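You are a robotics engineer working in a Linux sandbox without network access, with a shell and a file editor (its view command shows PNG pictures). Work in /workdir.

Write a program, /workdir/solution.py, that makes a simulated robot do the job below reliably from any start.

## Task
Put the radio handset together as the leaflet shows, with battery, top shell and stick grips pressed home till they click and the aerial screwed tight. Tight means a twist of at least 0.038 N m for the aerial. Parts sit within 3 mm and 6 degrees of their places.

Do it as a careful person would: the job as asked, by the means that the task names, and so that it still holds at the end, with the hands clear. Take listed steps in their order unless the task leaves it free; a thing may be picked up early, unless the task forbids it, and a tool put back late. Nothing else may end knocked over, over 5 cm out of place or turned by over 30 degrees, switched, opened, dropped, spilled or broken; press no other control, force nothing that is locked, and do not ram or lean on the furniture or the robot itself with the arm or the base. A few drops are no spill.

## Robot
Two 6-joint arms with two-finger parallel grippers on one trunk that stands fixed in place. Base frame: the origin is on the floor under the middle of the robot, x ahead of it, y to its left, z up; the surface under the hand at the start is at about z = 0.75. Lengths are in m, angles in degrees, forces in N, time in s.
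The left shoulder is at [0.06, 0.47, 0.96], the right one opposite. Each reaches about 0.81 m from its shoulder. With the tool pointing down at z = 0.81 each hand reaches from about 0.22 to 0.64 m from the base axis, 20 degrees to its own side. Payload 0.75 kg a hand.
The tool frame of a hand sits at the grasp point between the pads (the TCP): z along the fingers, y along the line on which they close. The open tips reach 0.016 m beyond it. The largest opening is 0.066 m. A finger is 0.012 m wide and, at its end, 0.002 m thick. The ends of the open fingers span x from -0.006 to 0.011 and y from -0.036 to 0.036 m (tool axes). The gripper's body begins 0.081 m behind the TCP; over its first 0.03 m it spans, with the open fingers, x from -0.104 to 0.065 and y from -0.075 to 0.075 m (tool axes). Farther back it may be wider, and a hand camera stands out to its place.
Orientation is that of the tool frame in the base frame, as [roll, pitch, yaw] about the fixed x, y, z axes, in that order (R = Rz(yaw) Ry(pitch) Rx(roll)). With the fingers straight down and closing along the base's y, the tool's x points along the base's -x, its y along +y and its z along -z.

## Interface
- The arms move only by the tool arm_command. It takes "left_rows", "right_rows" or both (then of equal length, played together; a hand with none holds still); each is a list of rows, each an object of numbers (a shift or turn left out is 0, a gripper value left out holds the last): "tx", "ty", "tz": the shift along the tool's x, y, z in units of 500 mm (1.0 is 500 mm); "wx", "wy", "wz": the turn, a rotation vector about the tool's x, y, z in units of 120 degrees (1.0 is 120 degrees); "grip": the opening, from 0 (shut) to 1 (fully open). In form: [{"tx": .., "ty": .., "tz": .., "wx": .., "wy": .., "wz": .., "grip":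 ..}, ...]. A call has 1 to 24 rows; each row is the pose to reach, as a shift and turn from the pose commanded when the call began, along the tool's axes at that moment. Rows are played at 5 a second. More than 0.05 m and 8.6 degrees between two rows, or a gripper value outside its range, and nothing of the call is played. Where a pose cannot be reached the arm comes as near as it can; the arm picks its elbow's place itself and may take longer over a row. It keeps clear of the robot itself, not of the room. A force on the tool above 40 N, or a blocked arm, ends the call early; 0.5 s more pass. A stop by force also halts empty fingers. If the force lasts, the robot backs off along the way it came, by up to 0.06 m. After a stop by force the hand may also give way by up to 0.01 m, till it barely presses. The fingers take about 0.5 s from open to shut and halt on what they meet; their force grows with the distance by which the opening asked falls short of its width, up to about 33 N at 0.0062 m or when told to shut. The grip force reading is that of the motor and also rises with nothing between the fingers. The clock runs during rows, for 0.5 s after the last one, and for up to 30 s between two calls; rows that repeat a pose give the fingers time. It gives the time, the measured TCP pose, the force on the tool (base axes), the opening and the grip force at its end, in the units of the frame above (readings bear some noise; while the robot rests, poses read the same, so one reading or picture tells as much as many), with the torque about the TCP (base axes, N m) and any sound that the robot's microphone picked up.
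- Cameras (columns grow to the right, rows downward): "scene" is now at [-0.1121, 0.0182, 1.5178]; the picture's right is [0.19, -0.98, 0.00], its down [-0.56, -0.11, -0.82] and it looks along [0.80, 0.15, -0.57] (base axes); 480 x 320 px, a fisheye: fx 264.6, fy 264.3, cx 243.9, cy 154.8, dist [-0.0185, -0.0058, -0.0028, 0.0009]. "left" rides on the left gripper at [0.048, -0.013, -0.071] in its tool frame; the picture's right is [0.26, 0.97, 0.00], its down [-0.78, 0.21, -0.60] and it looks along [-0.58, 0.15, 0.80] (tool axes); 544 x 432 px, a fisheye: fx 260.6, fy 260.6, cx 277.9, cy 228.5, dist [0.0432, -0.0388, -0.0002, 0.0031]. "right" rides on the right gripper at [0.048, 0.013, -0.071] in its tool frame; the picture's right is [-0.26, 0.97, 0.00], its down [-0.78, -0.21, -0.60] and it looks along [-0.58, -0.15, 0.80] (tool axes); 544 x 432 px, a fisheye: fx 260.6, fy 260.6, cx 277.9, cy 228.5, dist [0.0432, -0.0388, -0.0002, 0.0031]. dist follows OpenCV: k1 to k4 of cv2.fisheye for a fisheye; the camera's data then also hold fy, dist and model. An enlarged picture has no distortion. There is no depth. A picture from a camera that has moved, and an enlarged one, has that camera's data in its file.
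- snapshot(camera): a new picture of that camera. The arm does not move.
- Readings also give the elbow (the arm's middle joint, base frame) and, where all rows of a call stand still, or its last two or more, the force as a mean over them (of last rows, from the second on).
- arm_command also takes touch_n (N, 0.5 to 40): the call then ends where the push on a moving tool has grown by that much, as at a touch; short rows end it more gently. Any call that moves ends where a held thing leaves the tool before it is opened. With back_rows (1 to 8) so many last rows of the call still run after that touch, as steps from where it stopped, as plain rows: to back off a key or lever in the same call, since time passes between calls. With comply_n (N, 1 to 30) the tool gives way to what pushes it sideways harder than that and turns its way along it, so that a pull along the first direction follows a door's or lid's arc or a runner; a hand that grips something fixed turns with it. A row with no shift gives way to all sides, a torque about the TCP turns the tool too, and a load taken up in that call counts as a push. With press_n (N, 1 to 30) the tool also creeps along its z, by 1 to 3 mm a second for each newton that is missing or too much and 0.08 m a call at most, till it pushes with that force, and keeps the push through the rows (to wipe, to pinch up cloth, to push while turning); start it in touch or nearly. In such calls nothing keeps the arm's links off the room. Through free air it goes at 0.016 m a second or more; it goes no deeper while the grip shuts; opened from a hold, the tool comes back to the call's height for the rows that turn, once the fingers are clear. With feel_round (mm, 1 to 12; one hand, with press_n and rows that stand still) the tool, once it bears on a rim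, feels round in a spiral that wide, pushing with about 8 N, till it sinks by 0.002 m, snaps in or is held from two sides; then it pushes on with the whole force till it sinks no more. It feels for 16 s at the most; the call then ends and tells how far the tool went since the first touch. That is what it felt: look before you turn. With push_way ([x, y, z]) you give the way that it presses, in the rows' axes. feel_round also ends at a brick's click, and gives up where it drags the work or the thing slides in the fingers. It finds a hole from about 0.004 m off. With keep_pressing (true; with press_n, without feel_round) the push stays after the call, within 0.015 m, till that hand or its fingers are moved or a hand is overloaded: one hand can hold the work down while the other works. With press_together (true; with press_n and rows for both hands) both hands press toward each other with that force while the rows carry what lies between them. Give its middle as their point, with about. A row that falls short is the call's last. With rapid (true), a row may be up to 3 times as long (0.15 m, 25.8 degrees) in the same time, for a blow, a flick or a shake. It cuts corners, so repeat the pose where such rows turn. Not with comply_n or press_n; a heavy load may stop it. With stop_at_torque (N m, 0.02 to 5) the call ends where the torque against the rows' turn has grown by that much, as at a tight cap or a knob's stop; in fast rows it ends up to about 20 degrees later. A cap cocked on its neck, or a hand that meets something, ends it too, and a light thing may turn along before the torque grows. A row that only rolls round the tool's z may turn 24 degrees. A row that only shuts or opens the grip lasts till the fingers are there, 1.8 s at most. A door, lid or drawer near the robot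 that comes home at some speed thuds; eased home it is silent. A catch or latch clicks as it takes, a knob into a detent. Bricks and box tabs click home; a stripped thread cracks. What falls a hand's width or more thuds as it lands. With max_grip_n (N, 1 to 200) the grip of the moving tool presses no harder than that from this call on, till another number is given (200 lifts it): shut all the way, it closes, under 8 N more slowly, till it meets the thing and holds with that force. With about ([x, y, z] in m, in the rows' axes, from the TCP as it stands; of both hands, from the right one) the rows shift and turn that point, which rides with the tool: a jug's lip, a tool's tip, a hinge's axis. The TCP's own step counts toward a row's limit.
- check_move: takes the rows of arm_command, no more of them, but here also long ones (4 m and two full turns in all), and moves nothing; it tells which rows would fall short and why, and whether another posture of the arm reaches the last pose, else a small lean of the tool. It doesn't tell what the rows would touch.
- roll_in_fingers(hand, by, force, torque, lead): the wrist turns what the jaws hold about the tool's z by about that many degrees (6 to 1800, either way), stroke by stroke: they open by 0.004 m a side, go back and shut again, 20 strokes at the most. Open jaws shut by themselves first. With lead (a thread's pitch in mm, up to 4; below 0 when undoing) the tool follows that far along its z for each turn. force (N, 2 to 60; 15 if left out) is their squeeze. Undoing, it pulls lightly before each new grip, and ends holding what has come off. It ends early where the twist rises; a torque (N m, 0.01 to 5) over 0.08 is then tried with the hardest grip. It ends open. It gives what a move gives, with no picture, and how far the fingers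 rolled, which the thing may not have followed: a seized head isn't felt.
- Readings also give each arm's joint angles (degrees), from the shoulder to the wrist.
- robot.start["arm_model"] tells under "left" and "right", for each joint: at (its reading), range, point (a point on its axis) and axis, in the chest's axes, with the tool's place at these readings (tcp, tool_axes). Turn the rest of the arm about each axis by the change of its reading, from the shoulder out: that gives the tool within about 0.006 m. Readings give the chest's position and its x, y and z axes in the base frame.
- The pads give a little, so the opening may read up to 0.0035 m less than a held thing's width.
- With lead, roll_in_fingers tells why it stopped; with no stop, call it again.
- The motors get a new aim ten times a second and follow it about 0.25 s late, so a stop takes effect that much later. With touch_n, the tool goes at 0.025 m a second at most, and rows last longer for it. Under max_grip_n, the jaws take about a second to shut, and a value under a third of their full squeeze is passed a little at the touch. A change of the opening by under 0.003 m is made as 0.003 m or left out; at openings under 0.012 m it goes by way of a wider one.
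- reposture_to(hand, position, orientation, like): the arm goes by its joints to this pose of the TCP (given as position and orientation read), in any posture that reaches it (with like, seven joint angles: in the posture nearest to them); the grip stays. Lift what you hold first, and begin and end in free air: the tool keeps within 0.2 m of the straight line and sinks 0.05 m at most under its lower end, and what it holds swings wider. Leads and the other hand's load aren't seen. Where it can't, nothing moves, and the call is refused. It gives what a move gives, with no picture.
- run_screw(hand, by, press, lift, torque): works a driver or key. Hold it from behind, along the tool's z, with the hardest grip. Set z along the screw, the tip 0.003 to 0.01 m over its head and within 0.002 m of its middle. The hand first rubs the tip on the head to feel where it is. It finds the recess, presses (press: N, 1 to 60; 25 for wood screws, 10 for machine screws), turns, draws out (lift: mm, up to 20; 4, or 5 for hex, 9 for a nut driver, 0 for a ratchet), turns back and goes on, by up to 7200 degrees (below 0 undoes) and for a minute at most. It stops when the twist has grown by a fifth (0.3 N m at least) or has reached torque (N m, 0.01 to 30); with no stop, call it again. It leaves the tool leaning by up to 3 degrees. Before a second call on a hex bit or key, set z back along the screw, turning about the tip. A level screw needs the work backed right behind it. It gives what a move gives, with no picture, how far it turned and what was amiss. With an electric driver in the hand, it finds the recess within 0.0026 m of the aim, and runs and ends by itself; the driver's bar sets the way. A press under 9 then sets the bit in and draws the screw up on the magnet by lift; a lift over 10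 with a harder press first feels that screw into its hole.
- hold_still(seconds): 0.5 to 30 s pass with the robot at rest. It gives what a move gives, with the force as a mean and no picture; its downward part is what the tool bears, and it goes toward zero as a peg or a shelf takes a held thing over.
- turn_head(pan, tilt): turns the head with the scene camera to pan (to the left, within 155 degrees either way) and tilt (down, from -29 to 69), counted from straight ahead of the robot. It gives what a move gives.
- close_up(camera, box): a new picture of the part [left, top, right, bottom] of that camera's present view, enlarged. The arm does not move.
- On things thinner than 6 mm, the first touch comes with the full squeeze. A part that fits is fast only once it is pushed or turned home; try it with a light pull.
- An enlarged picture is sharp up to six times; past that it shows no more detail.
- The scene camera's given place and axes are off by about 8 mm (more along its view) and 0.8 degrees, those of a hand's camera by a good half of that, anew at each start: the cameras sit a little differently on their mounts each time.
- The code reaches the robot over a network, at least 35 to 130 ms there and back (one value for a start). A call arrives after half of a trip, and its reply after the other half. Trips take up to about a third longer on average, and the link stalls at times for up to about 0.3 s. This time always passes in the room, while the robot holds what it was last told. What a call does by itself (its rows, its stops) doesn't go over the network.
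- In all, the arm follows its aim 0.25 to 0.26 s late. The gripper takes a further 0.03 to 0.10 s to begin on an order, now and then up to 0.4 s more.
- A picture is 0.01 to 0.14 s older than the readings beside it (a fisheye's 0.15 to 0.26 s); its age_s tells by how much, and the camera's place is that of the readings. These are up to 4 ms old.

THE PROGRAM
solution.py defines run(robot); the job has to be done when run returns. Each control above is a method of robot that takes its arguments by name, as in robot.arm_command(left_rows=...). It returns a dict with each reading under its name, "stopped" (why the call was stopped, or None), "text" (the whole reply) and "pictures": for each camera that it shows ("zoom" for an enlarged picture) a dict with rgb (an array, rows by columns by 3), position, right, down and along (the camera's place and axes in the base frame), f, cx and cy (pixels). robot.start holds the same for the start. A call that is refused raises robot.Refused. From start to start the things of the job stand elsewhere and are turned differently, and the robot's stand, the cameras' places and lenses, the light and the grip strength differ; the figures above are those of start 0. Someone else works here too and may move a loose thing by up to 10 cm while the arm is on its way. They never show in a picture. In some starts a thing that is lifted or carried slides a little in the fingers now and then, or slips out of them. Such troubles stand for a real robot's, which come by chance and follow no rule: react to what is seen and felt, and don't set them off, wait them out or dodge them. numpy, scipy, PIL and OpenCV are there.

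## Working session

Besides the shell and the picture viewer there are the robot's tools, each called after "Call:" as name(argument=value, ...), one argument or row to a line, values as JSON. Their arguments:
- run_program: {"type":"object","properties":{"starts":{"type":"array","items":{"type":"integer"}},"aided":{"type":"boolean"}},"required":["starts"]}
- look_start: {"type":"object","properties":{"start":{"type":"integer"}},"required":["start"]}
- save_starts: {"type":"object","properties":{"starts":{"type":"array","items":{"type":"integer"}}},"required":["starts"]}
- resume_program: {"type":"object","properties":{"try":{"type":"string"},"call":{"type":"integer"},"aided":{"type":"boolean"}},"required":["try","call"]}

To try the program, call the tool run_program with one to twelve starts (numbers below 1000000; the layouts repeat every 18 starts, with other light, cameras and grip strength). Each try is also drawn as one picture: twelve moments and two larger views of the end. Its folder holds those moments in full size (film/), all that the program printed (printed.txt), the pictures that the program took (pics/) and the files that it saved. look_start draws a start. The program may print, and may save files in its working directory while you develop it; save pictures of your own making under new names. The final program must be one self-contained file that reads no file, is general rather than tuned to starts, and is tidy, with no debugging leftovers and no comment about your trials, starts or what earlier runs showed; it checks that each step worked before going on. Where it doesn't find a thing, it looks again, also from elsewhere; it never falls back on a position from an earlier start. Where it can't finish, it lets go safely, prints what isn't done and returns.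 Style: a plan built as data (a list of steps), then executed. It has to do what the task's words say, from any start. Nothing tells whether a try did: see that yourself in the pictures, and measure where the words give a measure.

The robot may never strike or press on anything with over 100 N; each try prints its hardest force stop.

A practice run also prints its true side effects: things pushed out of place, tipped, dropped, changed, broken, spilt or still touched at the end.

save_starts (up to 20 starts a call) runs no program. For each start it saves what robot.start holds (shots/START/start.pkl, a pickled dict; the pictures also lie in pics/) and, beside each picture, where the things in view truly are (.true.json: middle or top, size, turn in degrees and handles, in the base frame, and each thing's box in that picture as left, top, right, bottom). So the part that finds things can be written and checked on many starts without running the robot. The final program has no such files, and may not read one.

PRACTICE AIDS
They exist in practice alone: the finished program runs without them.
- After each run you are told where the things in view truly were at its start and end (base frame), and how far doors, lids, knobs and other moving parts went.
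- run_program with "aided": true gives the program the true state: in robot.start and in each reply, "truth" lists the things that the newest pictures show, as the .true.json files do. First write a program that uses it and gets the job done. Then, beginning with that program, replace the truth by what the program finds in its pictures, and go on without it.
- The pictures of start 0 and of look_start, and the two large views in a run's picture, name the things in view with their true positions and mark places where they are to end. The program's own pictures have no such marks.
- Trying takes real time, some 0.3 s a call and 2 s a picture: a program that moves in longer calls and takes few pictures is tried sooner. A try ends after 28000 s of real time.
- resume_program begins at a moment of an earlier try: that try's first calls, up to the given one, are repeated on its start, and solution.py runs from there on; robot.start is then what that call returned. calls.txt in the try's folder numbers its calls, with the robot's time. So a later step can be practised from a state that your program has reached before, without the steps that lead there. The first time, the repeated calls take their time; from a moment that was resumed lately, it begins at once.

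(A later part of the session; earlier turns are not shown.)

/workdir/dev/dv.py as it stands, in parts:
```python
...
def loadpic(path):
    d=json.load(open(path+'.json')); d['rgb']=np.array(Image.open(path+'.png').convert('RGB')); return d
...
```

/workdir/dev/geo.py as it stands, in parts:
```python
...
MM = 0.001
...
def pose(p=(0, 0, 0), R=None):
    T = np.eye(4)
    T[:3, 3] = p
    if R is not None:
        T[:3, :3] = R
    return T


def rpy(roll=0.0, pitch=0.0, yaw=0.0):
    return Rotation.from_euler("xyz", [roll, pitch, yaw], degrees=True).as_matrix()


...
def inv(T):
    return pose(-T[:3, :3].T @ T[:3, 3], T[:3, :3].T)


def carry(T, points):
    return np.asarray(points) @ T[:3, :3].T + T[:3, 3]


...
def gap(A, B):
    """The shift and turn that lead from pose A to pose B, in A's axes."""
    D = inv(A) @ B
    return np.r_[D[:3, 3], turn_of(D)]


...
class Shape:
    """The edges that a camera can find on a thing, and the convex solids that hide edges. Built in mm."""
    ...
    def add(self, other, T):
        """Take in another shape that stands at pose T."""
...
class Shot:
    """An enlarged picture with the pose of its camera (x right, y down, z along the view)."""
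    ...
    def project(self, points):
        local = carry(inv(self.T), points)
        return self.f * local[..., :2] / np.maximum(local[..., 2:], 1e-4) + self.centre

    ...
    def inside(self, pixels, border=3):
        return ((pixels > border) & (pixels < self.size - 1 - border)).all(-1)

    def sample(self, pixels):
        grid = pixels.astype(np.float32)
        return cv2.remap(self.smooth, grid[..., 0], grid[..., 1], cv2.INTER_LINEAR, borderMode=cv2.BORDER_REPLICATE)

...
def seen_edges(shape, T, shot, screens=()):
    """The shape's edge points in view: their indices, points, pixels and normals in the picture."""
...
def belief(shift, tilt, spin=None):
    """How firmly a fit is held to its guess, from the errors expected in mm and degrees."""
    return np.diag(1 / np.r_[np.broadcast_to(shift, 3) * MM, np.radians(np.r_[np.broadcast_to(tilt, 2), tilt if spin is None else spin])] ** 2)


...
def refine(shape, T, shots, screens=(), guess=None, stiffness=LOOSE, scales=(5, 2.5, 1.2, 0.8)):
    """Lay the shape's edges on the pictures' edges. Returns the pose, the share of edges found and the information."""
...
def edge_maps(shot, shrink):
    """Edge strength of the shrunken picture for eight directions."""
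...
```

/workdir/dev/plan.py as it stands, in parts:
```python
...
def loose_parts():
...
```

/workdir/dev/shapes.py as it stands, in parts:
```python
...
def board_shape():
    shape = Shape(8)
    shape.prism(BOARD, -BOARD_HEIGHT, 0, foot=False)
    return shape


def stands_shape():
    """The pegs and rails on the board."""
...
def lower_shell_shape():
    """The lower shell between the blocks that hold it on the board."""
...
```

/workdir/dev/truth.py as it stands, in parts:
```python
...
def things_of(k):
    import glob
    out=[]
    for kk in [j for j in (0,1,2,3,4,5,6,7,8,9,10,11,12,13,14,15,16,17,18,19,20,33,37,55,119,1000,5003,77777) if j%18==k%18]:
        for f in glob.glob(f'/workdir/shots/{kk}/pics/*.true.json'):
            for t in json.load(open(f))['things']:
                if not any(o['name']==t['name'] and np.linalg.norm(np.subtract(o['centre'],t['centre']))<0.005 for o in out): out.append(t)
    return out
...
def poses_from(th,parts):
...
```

```bash
cd /workdir/dev && cat plan.py && cat truth.py && cat build.py
```

```text
from arm import *


# ---------------------------------------------------------------- what goes where

@dataclass(eq=False)
class Part:
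    """A loose part and how to handle it. Lengths are in mm, in the part's own axes; the fingers close along its x."""
    name: str
    shape: Shape
    colour: str
    width: float            # between the fingers
    pinches: list           # where the fingers hold it, with the side (1 or -1 along y) on which the camera is
    leans: range            # how far the hand may lean about the closing axis, in degrees
    rests: list             # roll and pitch in which it can lie, the upright first
    is_round: bool = False
    pose: np.ndarray = field(default=None, repr=False)

    def __post_init__(self):
        self.corners = np.concatenate(self.shape.corners)
        self.middle = (self.corners.min(0) + self.corners.max(0)) / 2
        self.cloud = np.r_[self.corners, self.shape.edges(np.ones(3))[0][::3]]
        self.spins = np.array([pose(R=rpy(yaw=a)) for a in range(0, 360, 15 if self.is_round else 360)])
        self.holds = np.array([pose(np.array(point) * MM, rpy(lean) @ rpy(yaw=-90 * side) @ DOWN) @ pose(-PAD)
                               for point, side in self.pinches for lean in self.leans])
        self.hold_costs = np.repeat([0.15 * (k // 2) for k in range(len(self.pinches))], len(self.leans))

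    def resting(self, R, spot):
        """The pose in which the part lies, turned by R, with its middle over the spot."""
        return pose(spot - np.r_[(R @ self.middle)[:2], (self.corners @ R[2]).min()], R)

    def squared(self, T):
        """For a round part, the same pose with its x axis level."""
        if not self.is_round:
            return T
        axis = T[:3, 2]
        x = unit(np.cross(UP, axis) if abs(axis[2]) < 0.98 else np.cross((0, 1, 0), axis))
        return pose(T[:3, 3], np.c_[x, np.cross(axis, x), axis])


UP = np.array([0.0, 0.0, 1.0])


def both_sides(*points):
    return [(point, side) for point in points for side in (1, -1)]


def stick_grip(name):
    shape = round_shape([(4.65, 0), (4.65, 8.9), (7.5, 8.9), (7.5, 16.45), (6, 18)])
    return Part(name, shape, "yellow", 15, [((0, 0, 13), 1)], range(-180, 180, 5), [(0, 0), (90, 0), (180, 0)], True)


def loose_parts():
    button = round_shape([(7.5, 0.2), (7.5, 1.7), (5.75, 1.8), (5.75, 6.8), (5.75, 16.8), (4.5, 18)])
    aerial = round_shape([(5.9, 0), (5.9, 21.6), (2.9, 25.9), (2, 25.9), (2, 111), (3.3, 111), (3.3, 115.5), (0.9, 117)], (0, 3, 5, 6))
    parts = [
        Part("battery", battery_shape(), "green", 26, both_sides((0, -1, 9), (0, -7, 9), (0, 5, 9)), range(-180, 180, 5),
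             [(0, 0), (180, 0), (90, 0)]),
        Part("circuit board", circuit_board_shape(), "green", 19, [((-1.9, 23.5, 8), -1), ((-1.9, -23.5, 8), 1)], range(-35, 36, 5), [(0, 0)]),
        Part("lamp button", button, "orange", 11.5, [((0, 0, 11), 1)], range(-180, 180, 5), [(0, 0), (96.5, 0), (180, 0)], True),
        Part("top shell", top_shell_shape(), "red", 54, both_sides(*[(0, y, 7.5) for y in (-5, -20, 10, -35, 25, 40)]), range(-35, 36, 5), [(0, 0)]),
        stick_grip("first stick grip"),
        stick_grip("second stick grip"),
        Part("aerial", aerial, "black", 4, [((0, 0, 34), 1)], range(-110, 111, 5), [(0, 0), (91.3, 0)], True),
    ]
    return {part.name: part for part in parts}


# ---------------------------------------------------------------- room to move

BODY = body_points()


class Relief:
    """The height of everything on the table, grown sideways by several margins."""
    CELL, CORNER, MARGINS = 0.002, np.array([0.0, -0.8]), (0, 2, 7, 13)

    def __init__(self, things, fixture):
        self.heights = np.full((450, 800), TABLE, np.float32)
        self.heights[:60, 220:580] = 1.15
        for shape, T in things:
            for corners, planes in zip(shape.corners, shape.solids):
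                self.stamp(carry(T, corners), planes @ inv(T))
        self.grown = [cv2.dilate(self.heights, cv2.getStructuringElement(cv2.MORPH_ELLIPSE, (2 * m + 1,) * 2)) for m in self.MARGINS]
        self.far_edge = fixture[0, 3] + BOARD[:, 0].max() * MM

    def stamp(self, corners, planes):
        mask = np.zeros(self.heights.shape, np.uint8)
        cells = ((corners[:, :2] - self.CORNER) / self.CELL).astype(np.int32)
        cv2.fillConvexPoly(mask, cv2.convexHull(np.ascontiguousarray(cells[:, ::-1])), 1)
        i, j = np.nonzero(mask)
        roof = planes[planes[:, 2] > 0.2]
        top = -(((np.c_[i, j] + 0.5) * self.CELL + self.CORNER) @ roof[:, :2].T + roof[:, 3]) / roof[:, 2]
        self.heights[i, j] = np.maximum(self.heights[i, j], top.min(1, initial=corners[:, 2].max()))

    def room(self, poses, points, margin):
        """How high the lowest of the points lies over what is under it, for each pose."""
        x, y, z = np.moveaxis(poses[..., :3, :3] @ points.T + poses[..., :3, 3:], -2, 0)
        i, j = (np.clip(((v - c) / self.CELL).astype(int), 0, n - 1) for v, c, n in zip((x, y), self.CORNER, self.heights.shape))
        return (z - self.grown[margin][i, j]).min(-1)

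    def intrusion(self, poses):
        """How far the hand's body dips among whatever stands behind the board."""
        x, _, z = np.moveaxis(poses[..., :3, :3] @ BODY.T + poses[..., :3, 3:], -2, 0)
        return np.maximum(np.minimum(x - self.far_edge - 0.03, TABLE + 0.1 - z).max(-1), 0)


def beyond(value, limit, scale):
    return (np.maximum(value - limit, 0) / scale) ** 2


def strain(arm, tools):
    """How awkward the poses are for the arm's joints; infinite where they are out of reach."""
    q = np.degrees(arm.joints_for(tools))
    elbow, roll, pitch, spin = q[..., 2] - math.degrees(arm.linkage.bend), np.abs(q[..., 3]), q[..., 4], np.abs(q[..., 5])
    cost = beyond(-elbow, -45, 15) + beyond(elbow, 125, 10) + beyond(pitch, 105, 10) + beyond(-pitch, -40, 12) + beyond(spin, 140, 25)
    return np.where((elbow > 16) & (elbow < 150) & (pitch > 15) & (pitch < 120) & (roll < 110) & (spin < 168), cost, np.inf)


def approach_height(part, T):
    """How far over its grasp the hand is when it looks at the part."""
    return max(0.04, carry(T, part.corners)[:, 2].max() - carry(T, np.array(part.pinches[0][0]) * MM)[2] + 0.02)


def grasps(arm, part, T, relief, lift, opening):
    """For each hold of the part at pose T, what its best tool pose costs, and that pose."""
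    tools = (part.squared(T) @ part.spins)[:, None] @ part.holds
    lean = np.degrees(np.arccos(np.clip(-tools[..., 2, 2], -1, 1)))
    cost = np.where((lean < 66) & (np.abs(tools[..., 2, 1]) < 0.45), (lean / 30) ** 2 + 10 * (np.abs(tools[..., 2, 1]) - np.abs(tools[..., 2, 1]).min()), np.inf)
    able = np.isfinite(cost)
    cost[able] += strain(arm, tools[able]) + 0.3 * strain(arm, pose(lift * UP) @ tools[able])
    able = np.isfinite(cost)
    if able.any():
        fingers = finger_points(opening)
        tight, near = (relief.room(tools[able], fingers, margin) for margin in (0, 1))
        body, wide = (relief.room(tools[able], BODY, margin) for margin in (2, 3))
        crowding = np.minimum(beyond(-near, -0.002, 0.002), 1.5) + np.minimum(beyond(-wide, -0.012, 0.008), 1.5)
        cost[able] += np.where((tight > 0) & (body > 0.003), crowding + relief.intrusion(tools[able]) / 0.01, np.inf)
    cost += 0.03 * np.abs(arm.joints_for(tools)[..., 5])
    best, holds = cost.argmin(0), np.arange(len(part.holds))
    return cost[best, holds], tools[best, holds]


def pick_opening(part):
    return min(part.width * MM + 0.016, OPENING)


def release_opening(part):
    return min(part.width * MM + 0.008, OPENING)


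def rest_poses(part, fixture, relief):
    """Poses in which the part could be set down on free spots of the board."""
    spots = [carry(fixture, (x, y, 0)) for x in (-0.12, -0.09, -0.065, 0.07, 0.1) for y in np.arange(-0.2, 0.21, 0.05)]
    poses = []
    for k, rest in enumerate(part.rests):
        if k and part.name != "lamp button" and part.pose[2, 2] > -0.5:
            continue
        for yaw in range(0, 360, 360 if part.is_round and rest[0] % 180 == 0 else 30):
            poses += [part.resting(rpy(*rest, yaw), spot) for spot in spots]
    poses = np.array(poses)
    local = (inv(fixture) @ poses)[:, :2] @ np.c_[part.corners, np.ones(len(part.corners))].T / MM
    on_board = ((local > BOARD.min(0)[:, None] + 4) & (local < BOARD.max(0)[:, None] - 4)).all((1, 2))
    return poses[on_board & (relief.room(poses, part.cloud, 2) > -0.001)]


@dataclass
class Move:
    """One carry: the arm takes the part with the tool at pick, and leaves the part at goal with the tool at place."""
    arm: Arm
    pick: np.ndarray
    place: np.ndarray
    goal: np.ndarray
    last: bool
    cost: float


RELAY_COST = 4.0


def next_move(arms, part, seat, entry, fixture, relief):
    """The first carry of the cheapest way to the seat, which may lead over one or two rests on the board."""
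    def table(T, lift, opening):
        found = [grasps(arm, part, T, relief, lift, opening) for arm in arms]
        return np.concatenate([cost + part.hold_costs / 2 for cost, _ in found]), np.concatenate([tools for _, tools in found])

    def move(way, goal, places, last):
        k = int(way.argmin())
        return Move(arms[k // len(part.holds)], picks[k], places[k], goal, last, way[k]) if np.isfinite(way[k]) else None

    start, picks = table(part.pose, approach_height(part, part.pose), pick_opening(part))
    end, places = table(seat, entry + 0.025, release_opening(part))
    direct = start + 1.5 * end
    rests = rest_poses(part, fixture, relief) if direct.min() > RELAY_COST and np.isfinite(start).any() else []
    if not len(rests):
        return move(direct, seat, places, True)
    tables = [table(T, approach_height(part, T), pick_opening(part)) for T in rests]
    costs = np.array([cost for cost, _ in tables])
    to_go = (costs + 1.5 * end).min(1) + RELAY_COST
    to_go = np.minimum(to_go, (costs + (costs + to_go[:, None]).min(0)).min(1) + RELAY_COST)
    ways = start + costs + to_go[:, None]
    k = ways.min(1).argmin()
    return move(direct, seat, places, True) if direct.min() <= ways[k].min() else move(ways[k], rests[k], tables[k][1], False)
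from dv import *
from plan import *
NAMES={'block battery':'battery','circuit board':'circuit board','lamp button':'lamp button','top shell':'top shell','aerial':'aerial'}
class Fake: pass
def rig_of(k):
    r=Fake(); r.start=pickle.load(open(f'/workdir/shots/{k}/start.pkl','rb')); return Rig(r)
def things_of(k):
    import glob
    out=[]
    for kk in [j for j in (0,1,2,3,4,5,6,7,8,9,10,11,12,13,14,15,16,17,18,19,20,33,37,55,119,1000,5003,77777) if j%18==k%18]:
        for f in glob.glob(f'/workdir/shots/{kk}/pics/*.true.json'):
            for t in json.load(open(f))['things']:
                if not any(o['name']==t['name'] and np.linalg.norm(np.subtract(o['centre'],t['centre']))<0.005 for o in out): out.append(t)
    return out
if __name__=='__main__':
    for k in range(18):
        th=things_of(k); S=[t for t in th if t['name']=='lower shell'][0]['centre']
        print(k,S[:2],'; '.join(f"{t['name'][:12]} {np.round((np.subtract(t['centre'],[S[0],S[1],0.764]))*1e3).astype(int).tolist()} y{t.get('yaw',0):.0f} t{t.get('tilt')}" for t in th if t['name'] in('block battery','lamp button','top shell','stick grip','radio handset leaflet')))
def poses_from(th,parts):
    S=[t for t in th if t['name']=='lower shell'][0]['centre']; F=pose([S[0],S[1],0.764]); grips=['first stick grip','second stick grip']; leaf=None
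    for t in th:
        n=NAMES.get(t['name']) or (grips.pop(0) if t['name']=='stick grip' and grips else None)
        if 'leaflet' in t['name']: leaf=pose([*t['centre'][:2],0.75],rpy(yaw=t['yaw']+90))
        if not n: continue
        p=parts[n]; c=np.array(t['centre'])
        if p.is_round: R=rpy(yaw=t['yaw'])@rpy(-t['tilt']) if t['tilt']>20 else np.eye(3); R=rpy(yaw=t['yaw']-90)@rpy(0,t['tilt']) if t['tilt']>20 else R
        else:
            R=rpy(yaw=t['yaw']+90)
            if t['tilt']>2:
                d=np.array([0,-1.,0]) if c[0]-S[0]<0.1 else unit([1,-1,0]); R=R@rpy(-t['tilt']*np.sign(R[:,1]@d))
        p.pose=pose(c-R@p.middle,R)
    return F,leaf
SEATS={'battery':((0,48.8,2.8),4.5),'circuit board':((0,-21,10.8),5.7),'lamp button':((0,-21,14.9),6.2),'top shell':((0,0,13.7),9.3),'first stick grip':((0,2,30),10),'second stick grip':((0,-44,30),10),'aerial':((0,-69,27.3),7.3)}
import sys,re
parts=sys.argv[1:]
out=[]
for p in parts:
    t=open('/workdir/dev/'+p).read()
    t=re.sub(r'^from (geo|arm|models|shapes|world|plan|job|dv) import \*\n+','\n\n',t,flags=re.M)
    out.append(t.rstrip('\n')+'\n')
open('/workdir/solution.py','w').write(''.join(out))
```

```bash
cd /workdir/dev && cat dv.py dv2.py x0.py t17.py mont.py; python3 truth.py; cat /workdir/shots/1/pics/000_scene.true.json | head -c 3500; ls /workdir/runs
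```

```text
import sys,json,pickle
sys.path.insert(0,'/workdir/dev')
from geo import *
from PIL import Image
np.set_printoptions(precision=4,suppress=True,linewidth=170)
def loadpic(path):
    d=json.load(open(path+'.json')); d['rgb']=np.array(Image.open(path+'.png').convert('RGB')); return d
def overlay(shape,T,shot,screens=(),k=2,img=None,col=None):
    if img is None: img=cv2.resize((255*(shot.rgb/255.)**0.7).astype(np.uint8),None,fx=k,fy=k,interpolation=cv2.INTER_CUBIC)
    _,pts,px,nr=seen_edges(shape,T,shot,screens)
    if not len(px): return img
    pl,st=shot.edges_across(px,nr,3); miss,tr=nearest_edges(pl,st,0.8)
    for p,n,t in zip(px,nr,tr):
        c=(p+0.5)*k-0.5; d=n[::-1]*(-1,1)*1.5
        cv2.line(img,tuple(((c-d)*16).astype(int)),tuple(((c+d)*16).astype(int)),col or ((0,255,0) if t>0.3 else (255,0,255)),1,cv2.LINE_AA,4)
    return img
def tile(ims,cols,out='/workdir/m.png',rot=True):
    h=max(i.shape[0] for i in ims); w=max(i.shape[1] for i in ims)
    M=np.zeros((h*((len(ims)+cols-1)//cols),w*cols,3),np.uint8)
    for k,i in enumerate(ims): M[(k//cols)*h:(k//cols)*h+i.shape[0],(k%cols)*w:(k%cols)*w+i.shape[1]]=i[::-1,::-1] if rot else i
    Image.fromarray(M).save(out)
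def ortho(shots,T,z,xr,yr,s=8,grid=10):
    # rows: x decreasing, columns: y decreasing
    xs=np.arange(xr[1],xr[0],-1/s); ys=np.arange(yr[1],yr[0],-1/s)
    P=np.stack([np.tile(xs[:,None],(1,len(ys))),np.tile(ys[None],(len(xs),1)),np.full((len(xs),len(ys)),z)],-1)*MM
    out=np.zeros(P.shape,np.float32)
    for sh in shots:
        px=sh.project(carry(T,P)); m=sh.inside(px,1); out[m]=sh.sample(px)[m]
    out=(255*(out/255)**0.7).astype(np.uint8)
    for x in range(-200,200,grid):
        if xr[0]<x<xr[1]:
            r=int(round((xr[1]-x)*s)); out[r,::6]=(0,255,255); cv2.putText(out,str(x),(0,r),0,0.4,(255,255,0))
        if yr[0]<x<yr[1]:
            c=int(round((yr[1]-x)*s)); out[::6,c]=(0,255,255); cv2.putText(out,str(x),(c,10),0,0.4,(255,255,0))
    return out
def pnp(shot,obj,px,T0):
    from scipy.optimize import least_squares
    f=lambda x:(shot.project(carry(T0@step(x),np.array(obj)*MM))-px).ravel()
    r=least_squares(f,np.zeros(6)); return T0@step(r.x),np.abs(r.fun).max()
def triang(shots,pxs,Ts):
    A=np.zeros((3,3)); b=np.zeros(3)
    for sh,p,T in zip(shots,pxs,Ts):
        d=T[:3,:3].T@sh.ray(p); o=carry(inv(T),sh.T[:3,3]); M=np.eye(3)-np.outer(d,d); A+=M; b+=M@o
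    return np.linalg.solve(A,b)/MM
def mkshot(e,T=None):
    s=e['shot']; return Shot(dict(rgb=s['rgb'],f=s['f'],cx=s['cx'],cy=s['cy']),s['T'] if T is None else T)
def bright(rgb,g=0.45,k=1): return cv2.resize((255*(rgb/255.)**g).astype(np.uint8),None,fx=k,fy=k,interpolation=cv2.INTER_CUBIC)
def gridded(img,k,stepp=50):
    img=img.copy()
    for v in range(0,int(img.shape[0]/k),stepp):
        c=int((v+0.5)*k); img[c,::5]=(0,255,255); img[::5,c]=(0,255,255); cv2.putText(img,str(v),(c+2,12),0,0.4,(255,255,0)); cv2.putText(img,str(v),(2,c-2),0,0.4,(255,255,0))
    return img
from dv import *
from shapes import *
BUTTON=round_shape([(7.5,0.2),(7.5,1.7),(5.75,1.8),(5.75,6.8),(5.75,16.8),(4.5,18)])
GRIP=round_shape([(4.65,0),(4.65,8.9),(7.5,8.9),(7.5,16.45),(6,18)])
AERIAL=round_shape([(5.9,0),(5.9,21.6),(2.9,25.9),(2,25.9),(2,111),(3.3,111),(3.3,115.5),(0.9,117)],rings=(0,3,5,6))
import pickle,time
np.set_printoptions(precision=3,suppress=True,linewidth=170)
LOG=[]
def note(a,tag,shot=None,**kw):
    LOG.append(dict(side=a.side,tag=tag,q=a.q,led=a.led.copy(),way=a.way.copy(),bias=a.bias.copy(),fr=a.friction.copy(),aim=a.aim.copy(),read=a.read(),mount=a.mount,errors=a.errors.copy(),
        r={k:v for k,v in a.rig.reply.items() if k not in('pictures','text','arm_model')},shot=None if shot is None else dict(rgb=shot.rgb,f=shot.f,cx=shot.centre[0],cy=shot.centre[1],T=shot.T),**kw))
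def go(a,T,pace=1.0): return a.follow(a.line(T,pace))
def hop(a,T,z):
    A=a.tool; up=shifted(A,[0,0,max(0,z-A[2,3])]); over=shifted(T,[0,0,max(0,z-T[2,3])])
    p=a.line(up); p+=a.line(over,start=p[-1]); p+=a.line(T,start=p[-1]); return a.follow(p)
def ok(a,T):
    q=a.joints_for(T); return q[2]>0.45 and abs(q[5])<2.95 and 0.2<q[4]<1.8
def viewpose(a,P,yaw,pitch,dist,off=(0,-0.35),roll=0):
    R=rpy(0,0,yaw)@rpy(0,pitch,0)@rpy(roll,0,0)@DOWN; M=a.mount@step(a.errors[2]); d=M[:3,:3]@unit([off[0],off[1],1])
    return pose(np.array(P)-R@(M[:3,3]+dist*d),R)
def setgrip(a,w):
    a.opening=w; a.send([a.q+a.bias]*2)
def cube(P,r): return np.array(P)+r*np.array([[x,y,z] for x in(-1,1) for y in (-1,1) for z in (-1,1)])
def save(robot): pickle.dump(dict(start={k:v for k,v in robot.start.items()},log=LOG),open('log.pkl','wb'))
from truth import *
import time
def desc(m):
    f=lambda T:'%3.0f° yaw%4.0f e%3.0f'%(np.degrees(np.arccos(-T[2,2])),np.degrees(np.arctan2(-T[1,0],-T[0,0])),np.degrees(m.arm.joints_for(T)[2]-m.arm.linkage.bend))
    return f'{m.arm.side[0]} c{m.cost:4.1f} [{f(m.pick)}]->[{f(m.place)}]'+('' if m.last else ' RELAY %s t%.0f'%(((m.goal[:2,3]-F[:2,3])*1e3).round(),np.degrees(np.arccos(m.goal[2,2]))))
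for k in (map(int,sys.argv[1:]) if sys.argv[1:] else range(18)):
    rig=rig_of(k); parts=loose_parts(); F,leaf=poses_from(things_of(k),parts)
    if leaf is None: leaf=pose(F[:3,3]+[0.24,0.375,-0.014])
    fixed=[(board_shape(),F),(stands_shape(),F),(lower_shell_shape(),F),(leaflet_shape(),leaf)]
    print('--',k,F[:2,3])
    for n,p in parts.items():
        seat=F@pose(np.array(SEATS[n][0])*MM); out=[]; t=time.time()
        relief=Relief(fixed+[(o.shape,o.pose) for o in parts.values() if o is not p],F)
        for _ in range(4):
            m=next_move(rig.arms,p,seat,SEATS[n][1]*MM,F,relief)
            if m is None: out.append('NONE'); break
            out.append(desc(m)); p.pose=m.goal
            if m.last: break
        p.pose=seat; print('  %-8s'%n[:8],' | '.join(out),'%.1fs'%(time.time()-t))
import sys
from PIL import Image, ImageDraw
def mont(files,out,cols=3,rot=0,scale=1.0,label=True):
    ims=[Image.open(f).convert('RGB').rotate(rot,expand=True) for f in files]
    if scale!=1: ims=[i.resize((int(i.width*scale),int(i.height*scale)),Image.LANCZOS) for i in ims]
    w=max(i.width for i in ims); h=max(i.height for i in ims)
    rows=(len(ims)+cols-1)//cols
    M=Image.new('RGB',(w*cols,h*rows))
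    for k,i in enumerate(ims):
        M.paste(i,((k%cols)*w,(k//cols)*h))
        if label: ImageDraw.Draw(M).text(((k%cols)*w+3,(k//cols)*h+3),files[k].split('/')[-1],fill=(255,255,0))
    M.save(out)
if __name__=='__main__':
    a=sys.argv
    mont(a[5:],a[1],int(a[2]),int(a[3]),float(a[4]))
0 [0.365, 0.1] lamp button [70, -63, 9] y-41 t0; block batter [105, 116, 9] y151 t0; top shell [-86, -27, 7] y-97 t0; stick grip [0, -307, -5] y-38 t0; stick grip [-115, -173, 9] y30 t0; radio handse [273, 402, 119] y-89 t0
1 [0.365, 0.0] lamp button [136, 84, -8] y88 t95; block batter [-60, 210, 9] y31 t0; top shell [42, -226, 7] y-75 t0; stick grip [-120, 173, 9] y-68 t0; stick grip [-96, -134, 9] y-164 t0; radio handse [247, 369, 119] y-91 t0
2 [0.365, 0.0] lamp button [52, 19, 9] y-4 t0; block batter [73, 92, 9] y-86 t0; top shell [113, -252, 3] y93 t11; stick grip [49, -56, 9] y177 t0; stick grip [84, -55, 9] y-173 t0; radio handse [237, 387, 119] y-91 t0
3 [0.365, 0.1] lamp button [-97, -74, 9] y-175 t0; block batter [96, 61, 9] y-13 t0; top shell [48, -293, 3] y122 t7; stick grip [94, -187, 9] y36 t0; stick grip [54, -146, 9] y-112 t0; radio handse [230, 400, 119] y-90 t0
4 [0.365, 0.1] lamp button [-96, -93, 9] y44 t0; block batter [83, -46, 9] y97 t0; top shell [2, -288, 1] y169 t12; stick grip [111, 107, 9] y-39 t0; stick grip [-16, 120, 9] y-63 t0; radio handse [247, 391, 119] y-85 t0
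5 [0.365, 0.1] lamp button [61, -27, 9] y-33 t0; block batter [-108, 176, 9] y45 t0; top shell [65, -172, 7] y-90 t0; stick grip [-114, -205, 9] y-35 t0; stick grip [-87, -273, -5] y111 t0; radio handse [253, 381, 119] y-92 t0
6 [0.415, 0.0] lamp button [86, 113, 9] y76 t0; block batter [-86, 98, 9] y-52 t0; top shell [40, -215, 7] y-88 t0; stick grip [-23, 194, 9] y36 t0; stick grip [-115, -204, 9] y33 t0
7 [0.365, 0.05] lamp button [-94, -171, 9] y-163 t0; block batter [-96, 112, 9] y122 t0; top shell [34, -273, 5] y-68 t9; stick grip [84, -42, 9] y119 t0; stick grip [-99, -293, -5] y-171 t0; radio handse [248, 383, 119] y-88 t0
8 [0.365, -0.05] lamp button [81, 93, 9] y-18 t0; block batter [-99, -30, 9] y76 t0; top shell [65, -189, 7] y69 t0; stick grip [-115, 53, 9] y-144 t0; stick grip [-77, -290, -5] y-45 t0; radio handse [245, 391, 119] y-86 t0
9 [0.415, 0.05] lamp button [-117, -136, 9] y119 t0; block batter [85, 49, 9] y-132 t0; top shell [66, -274, 5] y139 t10; stick grip [-95, 72, 9] y120 t0; stick grip [-127, 12, 9] y90 t0; radio handse [242, 378, 119] y-90 t0
10 [0.365, 0.05] lamp button [-82, -91, 9] y23 t0; block batter [112, 168, 9] y-29 t0; top shell [85, -231, 7] y-23 t0; stick grip [-86, -273, -5] y30 t0; stick grip [59, -38, 9] y-149 t0; radio handse [262, 382, 119] y-90 t0
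11 [0.465, 0.1] lamp button [85, -194, 9] y-139 t0; block batter [111, 206, 9] y-166 t0; top shell [-42, -318, -7] y8 t0; stick grip [-126, 179, 9] y-91 t0; stick grip [68, -63, 9] y-71 t0; radio handse [261, 400, 119] y-90 t0
12 [0.415, -0.05] lamp button [-106, 29, 9] y132 t0; block batter [-61, 191, 9] y14 t0; top shell [55, -240, 7] y-96 t0; stick grip [-110, 202, 9] y79 t0; stick grip [-21, -268, -5] y100 t0; radio handse [260, 368, 119] y-90 t0
13 [0.365, -0.05] lamp button [-67, -234, 9] y80 t0; block batter [80, -63, 9] y40 t0; top shell [37, -262, 7] y71 t10; stick grip [134, -195, -5] y-9 t0; stick grip [-110, -107, 9] y-168 t0
14 [0.365, 0.1] lamp button [-115, -121, 9] y110 t0; block batter [142, 77, -5] y-128 t0; top shell [65, -172, 7] y-90 t0; stick grip [59, -277, -5] y79 t0; stick grip [-15, -144, 9] y99 t0; radio handse [240, 393, 119] y-89 t0
15 [0.465, -0.05] lamp button [-50, 95, 9] y18 t0; block batter [-44, 155, 9] y-117 t0; top shell [83, -279, 0] y42 t16; stick grip [-61, -74, 9] y-158 t0; stick grip [-129, 132, 9] y62 t0
16 [0.365, 0.05] lamp button [10, -106, 9] y-157 t0; block batter [101, 210, 9] y24 t0; top shell [65, -172, 7] y-90 t0; stick grip [25, -301, -5] y-169 t0; stick grip [130, -246, -5] y25 t0
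17 [0.365, 0.05] lamp button [-61, -162, 9] y-52 t0; block batter [-108, -10, 9] y-95 t0; top shell [48, -193, 7] y-56 t0; stick grip [-87, -57, 9] y-177 t0; stick grip [8, -302, -5] y-137 t0; radio handse [279, 407, 119] y-90 t0
{"time_s": 0.0, "things": [{"name": "circuit board", "centre": [0.4, 0.17, 0.786], "size": [0.08, 0.038, 0.029], "yaw": -90.0, "tilt": 0, "foot_top_z": [0.772, 0.801], "box": [172, 68, 197, 81]}, {"name": "lamp button", "centre": [0.501, 0.084, 0.756], "size": [0.015, 0.015, 0.018], "yaw": 88.0, "tilt": 95, "foot_top_z": [0.746, 0.767]}, {"name": "block battery", "centre": [0.305, 0.21, 0.773], "size": [0.048, 0.026, 0.017], "yaw": 31.0, "tilt": 0, "foot_top_z": [0.764, 0.781], "box": [163, 91, 177, 107]}, {"name": "top shell", "centre": [0.407, -0.226, 0.771], "size": [0.16, 0.054, 0.014], "yaw": -75.0, "tilt": 0, "foot_top_z": [0.764, 0.778], "box": [279, 57, 328, 83]}, {"name": "stick grip", "centre": [0.245, 0.173, 0.773], "size": [0.015, 0.015, 0.018], "yaw": -68.0, "tilt": 0, "foot_top_z": [0.764, 0.782]}, {"name": "stick grip", "centre": [0.269, -0.134, 0.773], "size": [0.015, 0.015, 0.018], "yaw": -164.0, "tilt": 0, "foot_top_z": [0.764, 0.782]}, {"name": "aerial", "centre": [0.325, -0.222, 0.822], "size": [0.012, 0.012, 0.117], "yaw": -90.0, "tilt": 0, "foot_top_z": [0.764, 0.881], "box": [304, 66, 316, 93]}, {"name": "lower shell", "centre": [0.365, 0.0, 0.781], "size": [0.16, 0.054, 0.035], "yaw": -90.0, "tilt": 0, "foot_top_z": [0.764, 0.799], "box": [210, 72, 262, 89]}, {"name": "handset job board", "centre": [0.355, 0.0, 0.761], "size": [0.52, 0.25, 0.023], "yaw": -90.0, "tilt": 0, "foot_top_z": [0.75, 0.773], "box": [153, 56, 323, 125]}, {"name": "radio handset leaflet", "centre": [0.612, 0.369, 0.883], "size": [0.42, 0.193, 0.265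], "yaw": -91.0, "tilt": 0, "foot_top_z": [0.75, 1.015], "box": [60, -29, 201, 72]}, {"name": "artificial plant", "centre": [0.583, -0.066, 0.781], "size": [0.114, 0.075, 0.114], "yaw": -129.0, "tilt": 88, "foot_top_z": [0.727, 0.834], "box": [236, 22, 266, 46]}, {"name": "plush flower", "centre": [0.592, -0.199, 0.768], "corners": [[0.65, -0.205, 0.769], [0.601, -0.143, 0.769], [0.544, -0.218, 0.768], [0.596, -0.252, 0.765]], "top_z": 0.786, "box": [273, 22, 304, 44]}, {"name": "striped plush pig", "centre": [0.684, -0.201, 0.776], "corners": [[0.709, -0.168, 0.776], [0.679, -0.146, 0.767], [0.66, -0.238, 0.777], [0.69, -0.25, 0.785]], "top_z": 0.803}, {"name": "plush puppy", "centre": [0.74, -0.069, 0.768], "corners": [[0.788, -0.034, 0.777], [0.664, -0.038, 0.761], [0.662, -0.09, 0.76], [0.784, -0.111, 0.776]], "top_z": 0.794, "box": [232, 0, 262, 12]}]}002_start1
003_start0
004_start0
005_start0
006_start0
008_start0
009_start1
010_start1
011_start101
011_start102
011_start103
011_start104
011_start105
011_start106
012_start0
012_start1
012_start2
012_start3
013_start1
014_start1
```

View /workdir/start0/pics/000_scene.png

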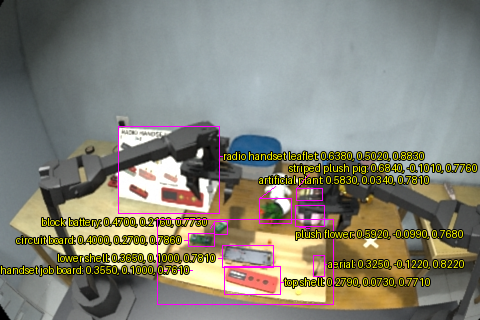

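```bash
cd /workdir/dev && ls ../runs/011_start101 ../runs/011_start101/pics; cat ../runs/011_start101/calls.txt | cut -c1-250; cat ../runs/011_start101/pics/004*.json; python3 mont.py /workdir/m.png 3 0 1.0 ../runs/011_start101/pics/003_scene.png ../runs/011_start101/pics/00[56]*.png ../runs/011_start105/pics/00[456]*.png
```

```text
../runs/011_start101:
calls.txt
film
film.png
pics
printed.txt
solution.py

../runs/011_start101/pics:
000_left.json
000_left.png
000_right.json
000_right.png
000_scene.json
000_scene.png
003_scene.json
003_scene.png
004_zoom.json
004_zoom.png
005_zoom.json
005_zoom.png
006_zoom.json
006_zoom.png
1 2.5 s arm_command
2 3.7 s turn_head
3 3.7 s snapshot
4 3.8 s close_up
5 3.9 s close_up
6 3.9 s close_up
{"position": [-0.1255, 0.0001, 1.4912], "right": [0.0012, -1.0, 0.0], "down": [-0.7883, -0.0009, -0.6153], "along": [0.6153, 0.0007, -0.7883], "f": 377.3, "cx": 240.6, "cy": 230.1, "age_s": 0.22}
```

View /workdir/m.png

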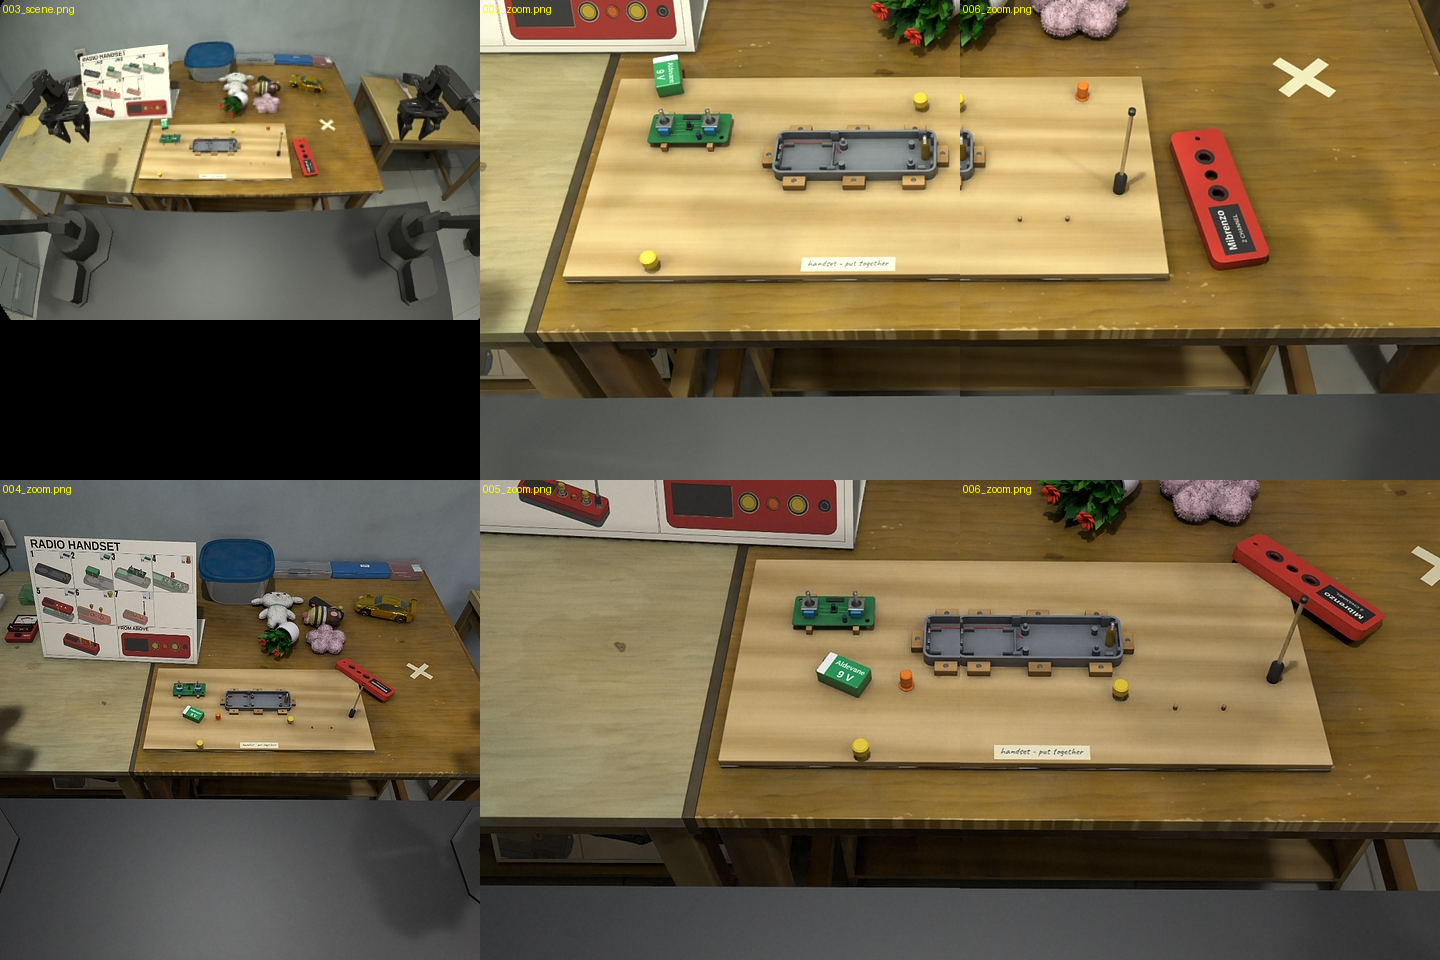

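```bash
cd /workdir/dev && cat > t18.py <<'E'
from truth import *
import time
def scan(shape,shot,poses,shrink):
    maps=np.array(edge_maps(shot,shrink))
    out=[]
    for group in poses:
        _,points,_,normals=seen_edges(shape,group[len(group)//2],shot)
        every=max(1,len(points)//200); points=points[::every]; normals=normals[::every]
        bins=np.round(np.arctan2(normals[:,1],normals[:,0])*8/np.pi).astype(int)%8
        px=shot.project(points@group[0,:3,:3].T+group[:,None,:3,3])
        c=np.clip((px+0.5)/shrink,0,np.array(maps.shape[:0:-1])-1).astype(int)
        out.append(maps[bins,c[...,1],c[...,0]].mean(1))
    return np.array(out)
bench=Shape().add(board_shape(),np.eye(4)).add(stands_shape(),np.eye(4))
shell=lower_shell_shape()
both=Shape().add(bench,np.eye(4)).add(shell,np.eye(4))
R={}
for k in range(101,107):
    sh=[Shot(loadpic(f'/workdir/runs/011_start{k}/pics/00{i}_zoom')) for i in (4,5,6)]
    t=time.time()
    spots=[(x,y,0.764) for x in np.arange(0.27,0.6,0.006) for y in np.arange(-0.25,0.25,0.006)]
    poses=np.array([[pose(s,R_) for s in spots] for R_ in [rpy(yaw=a) for a in range(-30,31,3)]])
    sc=scan(board_shape(),sh[0],poses,2)
    i=np.unravel_index(sc.argmax(),sc.shape); T=poses[i]
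    t1=time.time()-t
    T1,s1,_=refine(bench,T,sh[:1],scales=(5,2.5,1.2),stiffness=belief(15,1.5,5))
    T2,s2,_=refine(both,T1,sh[1:],scales=(3,1.5,0.9),stiffness=belief(15,1.5,5))
    parts=loose_parts(); F,leaf=poses_from(things_of(k),parts)
    print(k,sc.max().round(2),np.sort(sc.max(1))[::-1][:4],'%.2f %.2f'%(s1,s2),gap(F,T2)*([1e3]*3+[57.3]*3),'%.1f %.1f'%(t1,time.time()-t))
    for s in sh: s.T=F@inv(T2)@s.T
    R[k]=sh
    ref=np.median(np.concatenate([s.sample(s.project(carry(F,np.random.uniform((-.12,-.25,0),(.1,.25,0),(1,300,3)))))[0] for s in sh[:1]]),0)
    line='   ref %s '%ref.round()
    for n,p in parts.items():
        top=carry(p.pose,np.array({'battery':(0,-19,17),'circuit board':(-10,0,1.6),'top shell':(15,-55,13.6),'aerial':(0,0,10)}.get(n,(0,0,17)))*MM)
        for s in sh[1:]:
            px=s.project(top)
            if s.inside(px): line+=' %s %s'%(n[:5],(s.sample(px[None,None])[0,0]/ref).round(2)); break
    px=sh[0].project(carry(F,[[[0,-.42,-.014],[-.0333,0.0579+0.007,0.008]]])); line+=' table/block %s'%(sh[0].sample(px)[0]/ref).round(2).tolist()
    print(line)
pickle.dump(R,open('scene.pkl','wb'))
E
python3 t18.py
```

```text
101 0.55 [0.5501 0.4767 0.4243 0.3523] 0.83 0.70 [ 8.0119  3.998   4.8    -0.1812 -0.2766  0.3503] 1.3 1.4
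   ref [219. 188. 123.]  batte [0.36 0.99 0.93] circu [0.23 0.69 0.59] lamp  [1.16 0.79 0.43] top s [0.99 0.36 0.43] first [1.16 1.33 0.79] secon [1.16 1.25 0.6 ] aeria [0.24 0.25 0.31] table/block [[0.6299999952316284, 0.5699999928474426, 0.36000001430511475], [0.8700000047683716, 0.8399999737739563, 0.8600000143051147]]
102 0.52 [0.5235 0.5114 0.4111 0.4007] 0.78 0.39 [-21.7635   6.631   -2.1247   2.5113  -1.397    0.4803] 1.2 1.4
   ref [190. 163. 110.]  batte [0.74 1.29 1.53] circu [0.25 0.7  0.62] lamp  [0.76 0.48 0.3 ] top s [1.01 0.35 0.43] first [0.89 0.89 0.42] secon [1.12 1.15 0.56] aeria [0.22 0.23 0.25] table/block [[0.6800000071525574, 0.6200000047683716, 0.3799999952316284], [0.8500000238418579, 0.8100000023841858, 0.7900000214576721]]
103 0.53 [0.5292 0.4534 0.3983 0.3209] 0.81 0.69 [-14.8538   6.9369   2.5837   0.3644   0.2525  -0.0265] 1.2 1.3
   ref [173. 143.  95.]  batte [0.29 1.01 0.9 ] circu [0.23 0.72 0.63] lamp  [1.31 0.84 0.42] top s [0.99 0.34 0.42] first [1.11 1.16 0.5 ] secon [1.29 1.36 0.63] aeria [0.22 0.24 0.28] table/block [[0.7099999785423279, 0.6399999856948853, 0.4000000059604645], [0.9700000286102295, 0.949999988079071, 0.9800000190734863]]
104 0.59 [0.5922 0.5099 0.4739 0.3704] 0.81 0.69 [ 9.9893 -4.1251 -1.8517 -0.4525 -0.2511 -0.1279] 1.2 1.3
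   ref [214. 174. 119.]  batte [0.27 0.92 0.83] circu [0.25 0.73 0.62] lamp  [1.19 0.89 0.59] top s [1.03 0.37 0.45] first [1.15 1.22 0.51] secon [1.19 1.29 0.61] aeria [0.23 0.25 0.31] table/block [[0.7099999785423279, 0.6399999856948853, 0.38999998569488525], [0.9200000166893005, 0.8999999761581421, 0.8899999856948853]]
105 0.51 [0.5063 0.4586 0.4142 0.3707] 0.82 0.70 [-3.4252  9.1365  8.9798  0.5082  0.0726 -0.0415] 1.2 1.3
   ref [167. 141.  96.]  batte [0.28 1.04 0.94] circu [0.24 0.71 0.62] lamp  [1.35 0.87 0.45] top s [1.   0.35 0.42] first [1.28 1.34 0.59] secon [1.33 1.4  0.67] aeria [0.2  0.22 0.28] table/block [[0.7400000095367432, 0.6600000262260437, 0.41999998688697815], [0.9700000286102295, 0.949999988079071, 0.9900000095367432]]
106 0.52 [0.5197 0.4384 0.4245 0.3479] 0.81 0.68 [1.5336 8.8055 7.9125 0.4842 0.3062 0.7493] 1.2 1.3
   ref [155. 142. 102.]  batte [0.35 1.   0.93] circu [0.23 0.69 0.62] lamp  [1.3  0.84 0.43] top s [1.05 0.38 0.48] first [1.17 1.23 0.51] secon [1.17 1.23 0.53] aeria [0.23 0.25 0.32] table/block [[0.6399999856948853, 0.5799999833106995, 0.36000001430511475], [0.9399999976158142, 0.9100000262260437, 0.9300000071525574]]
```

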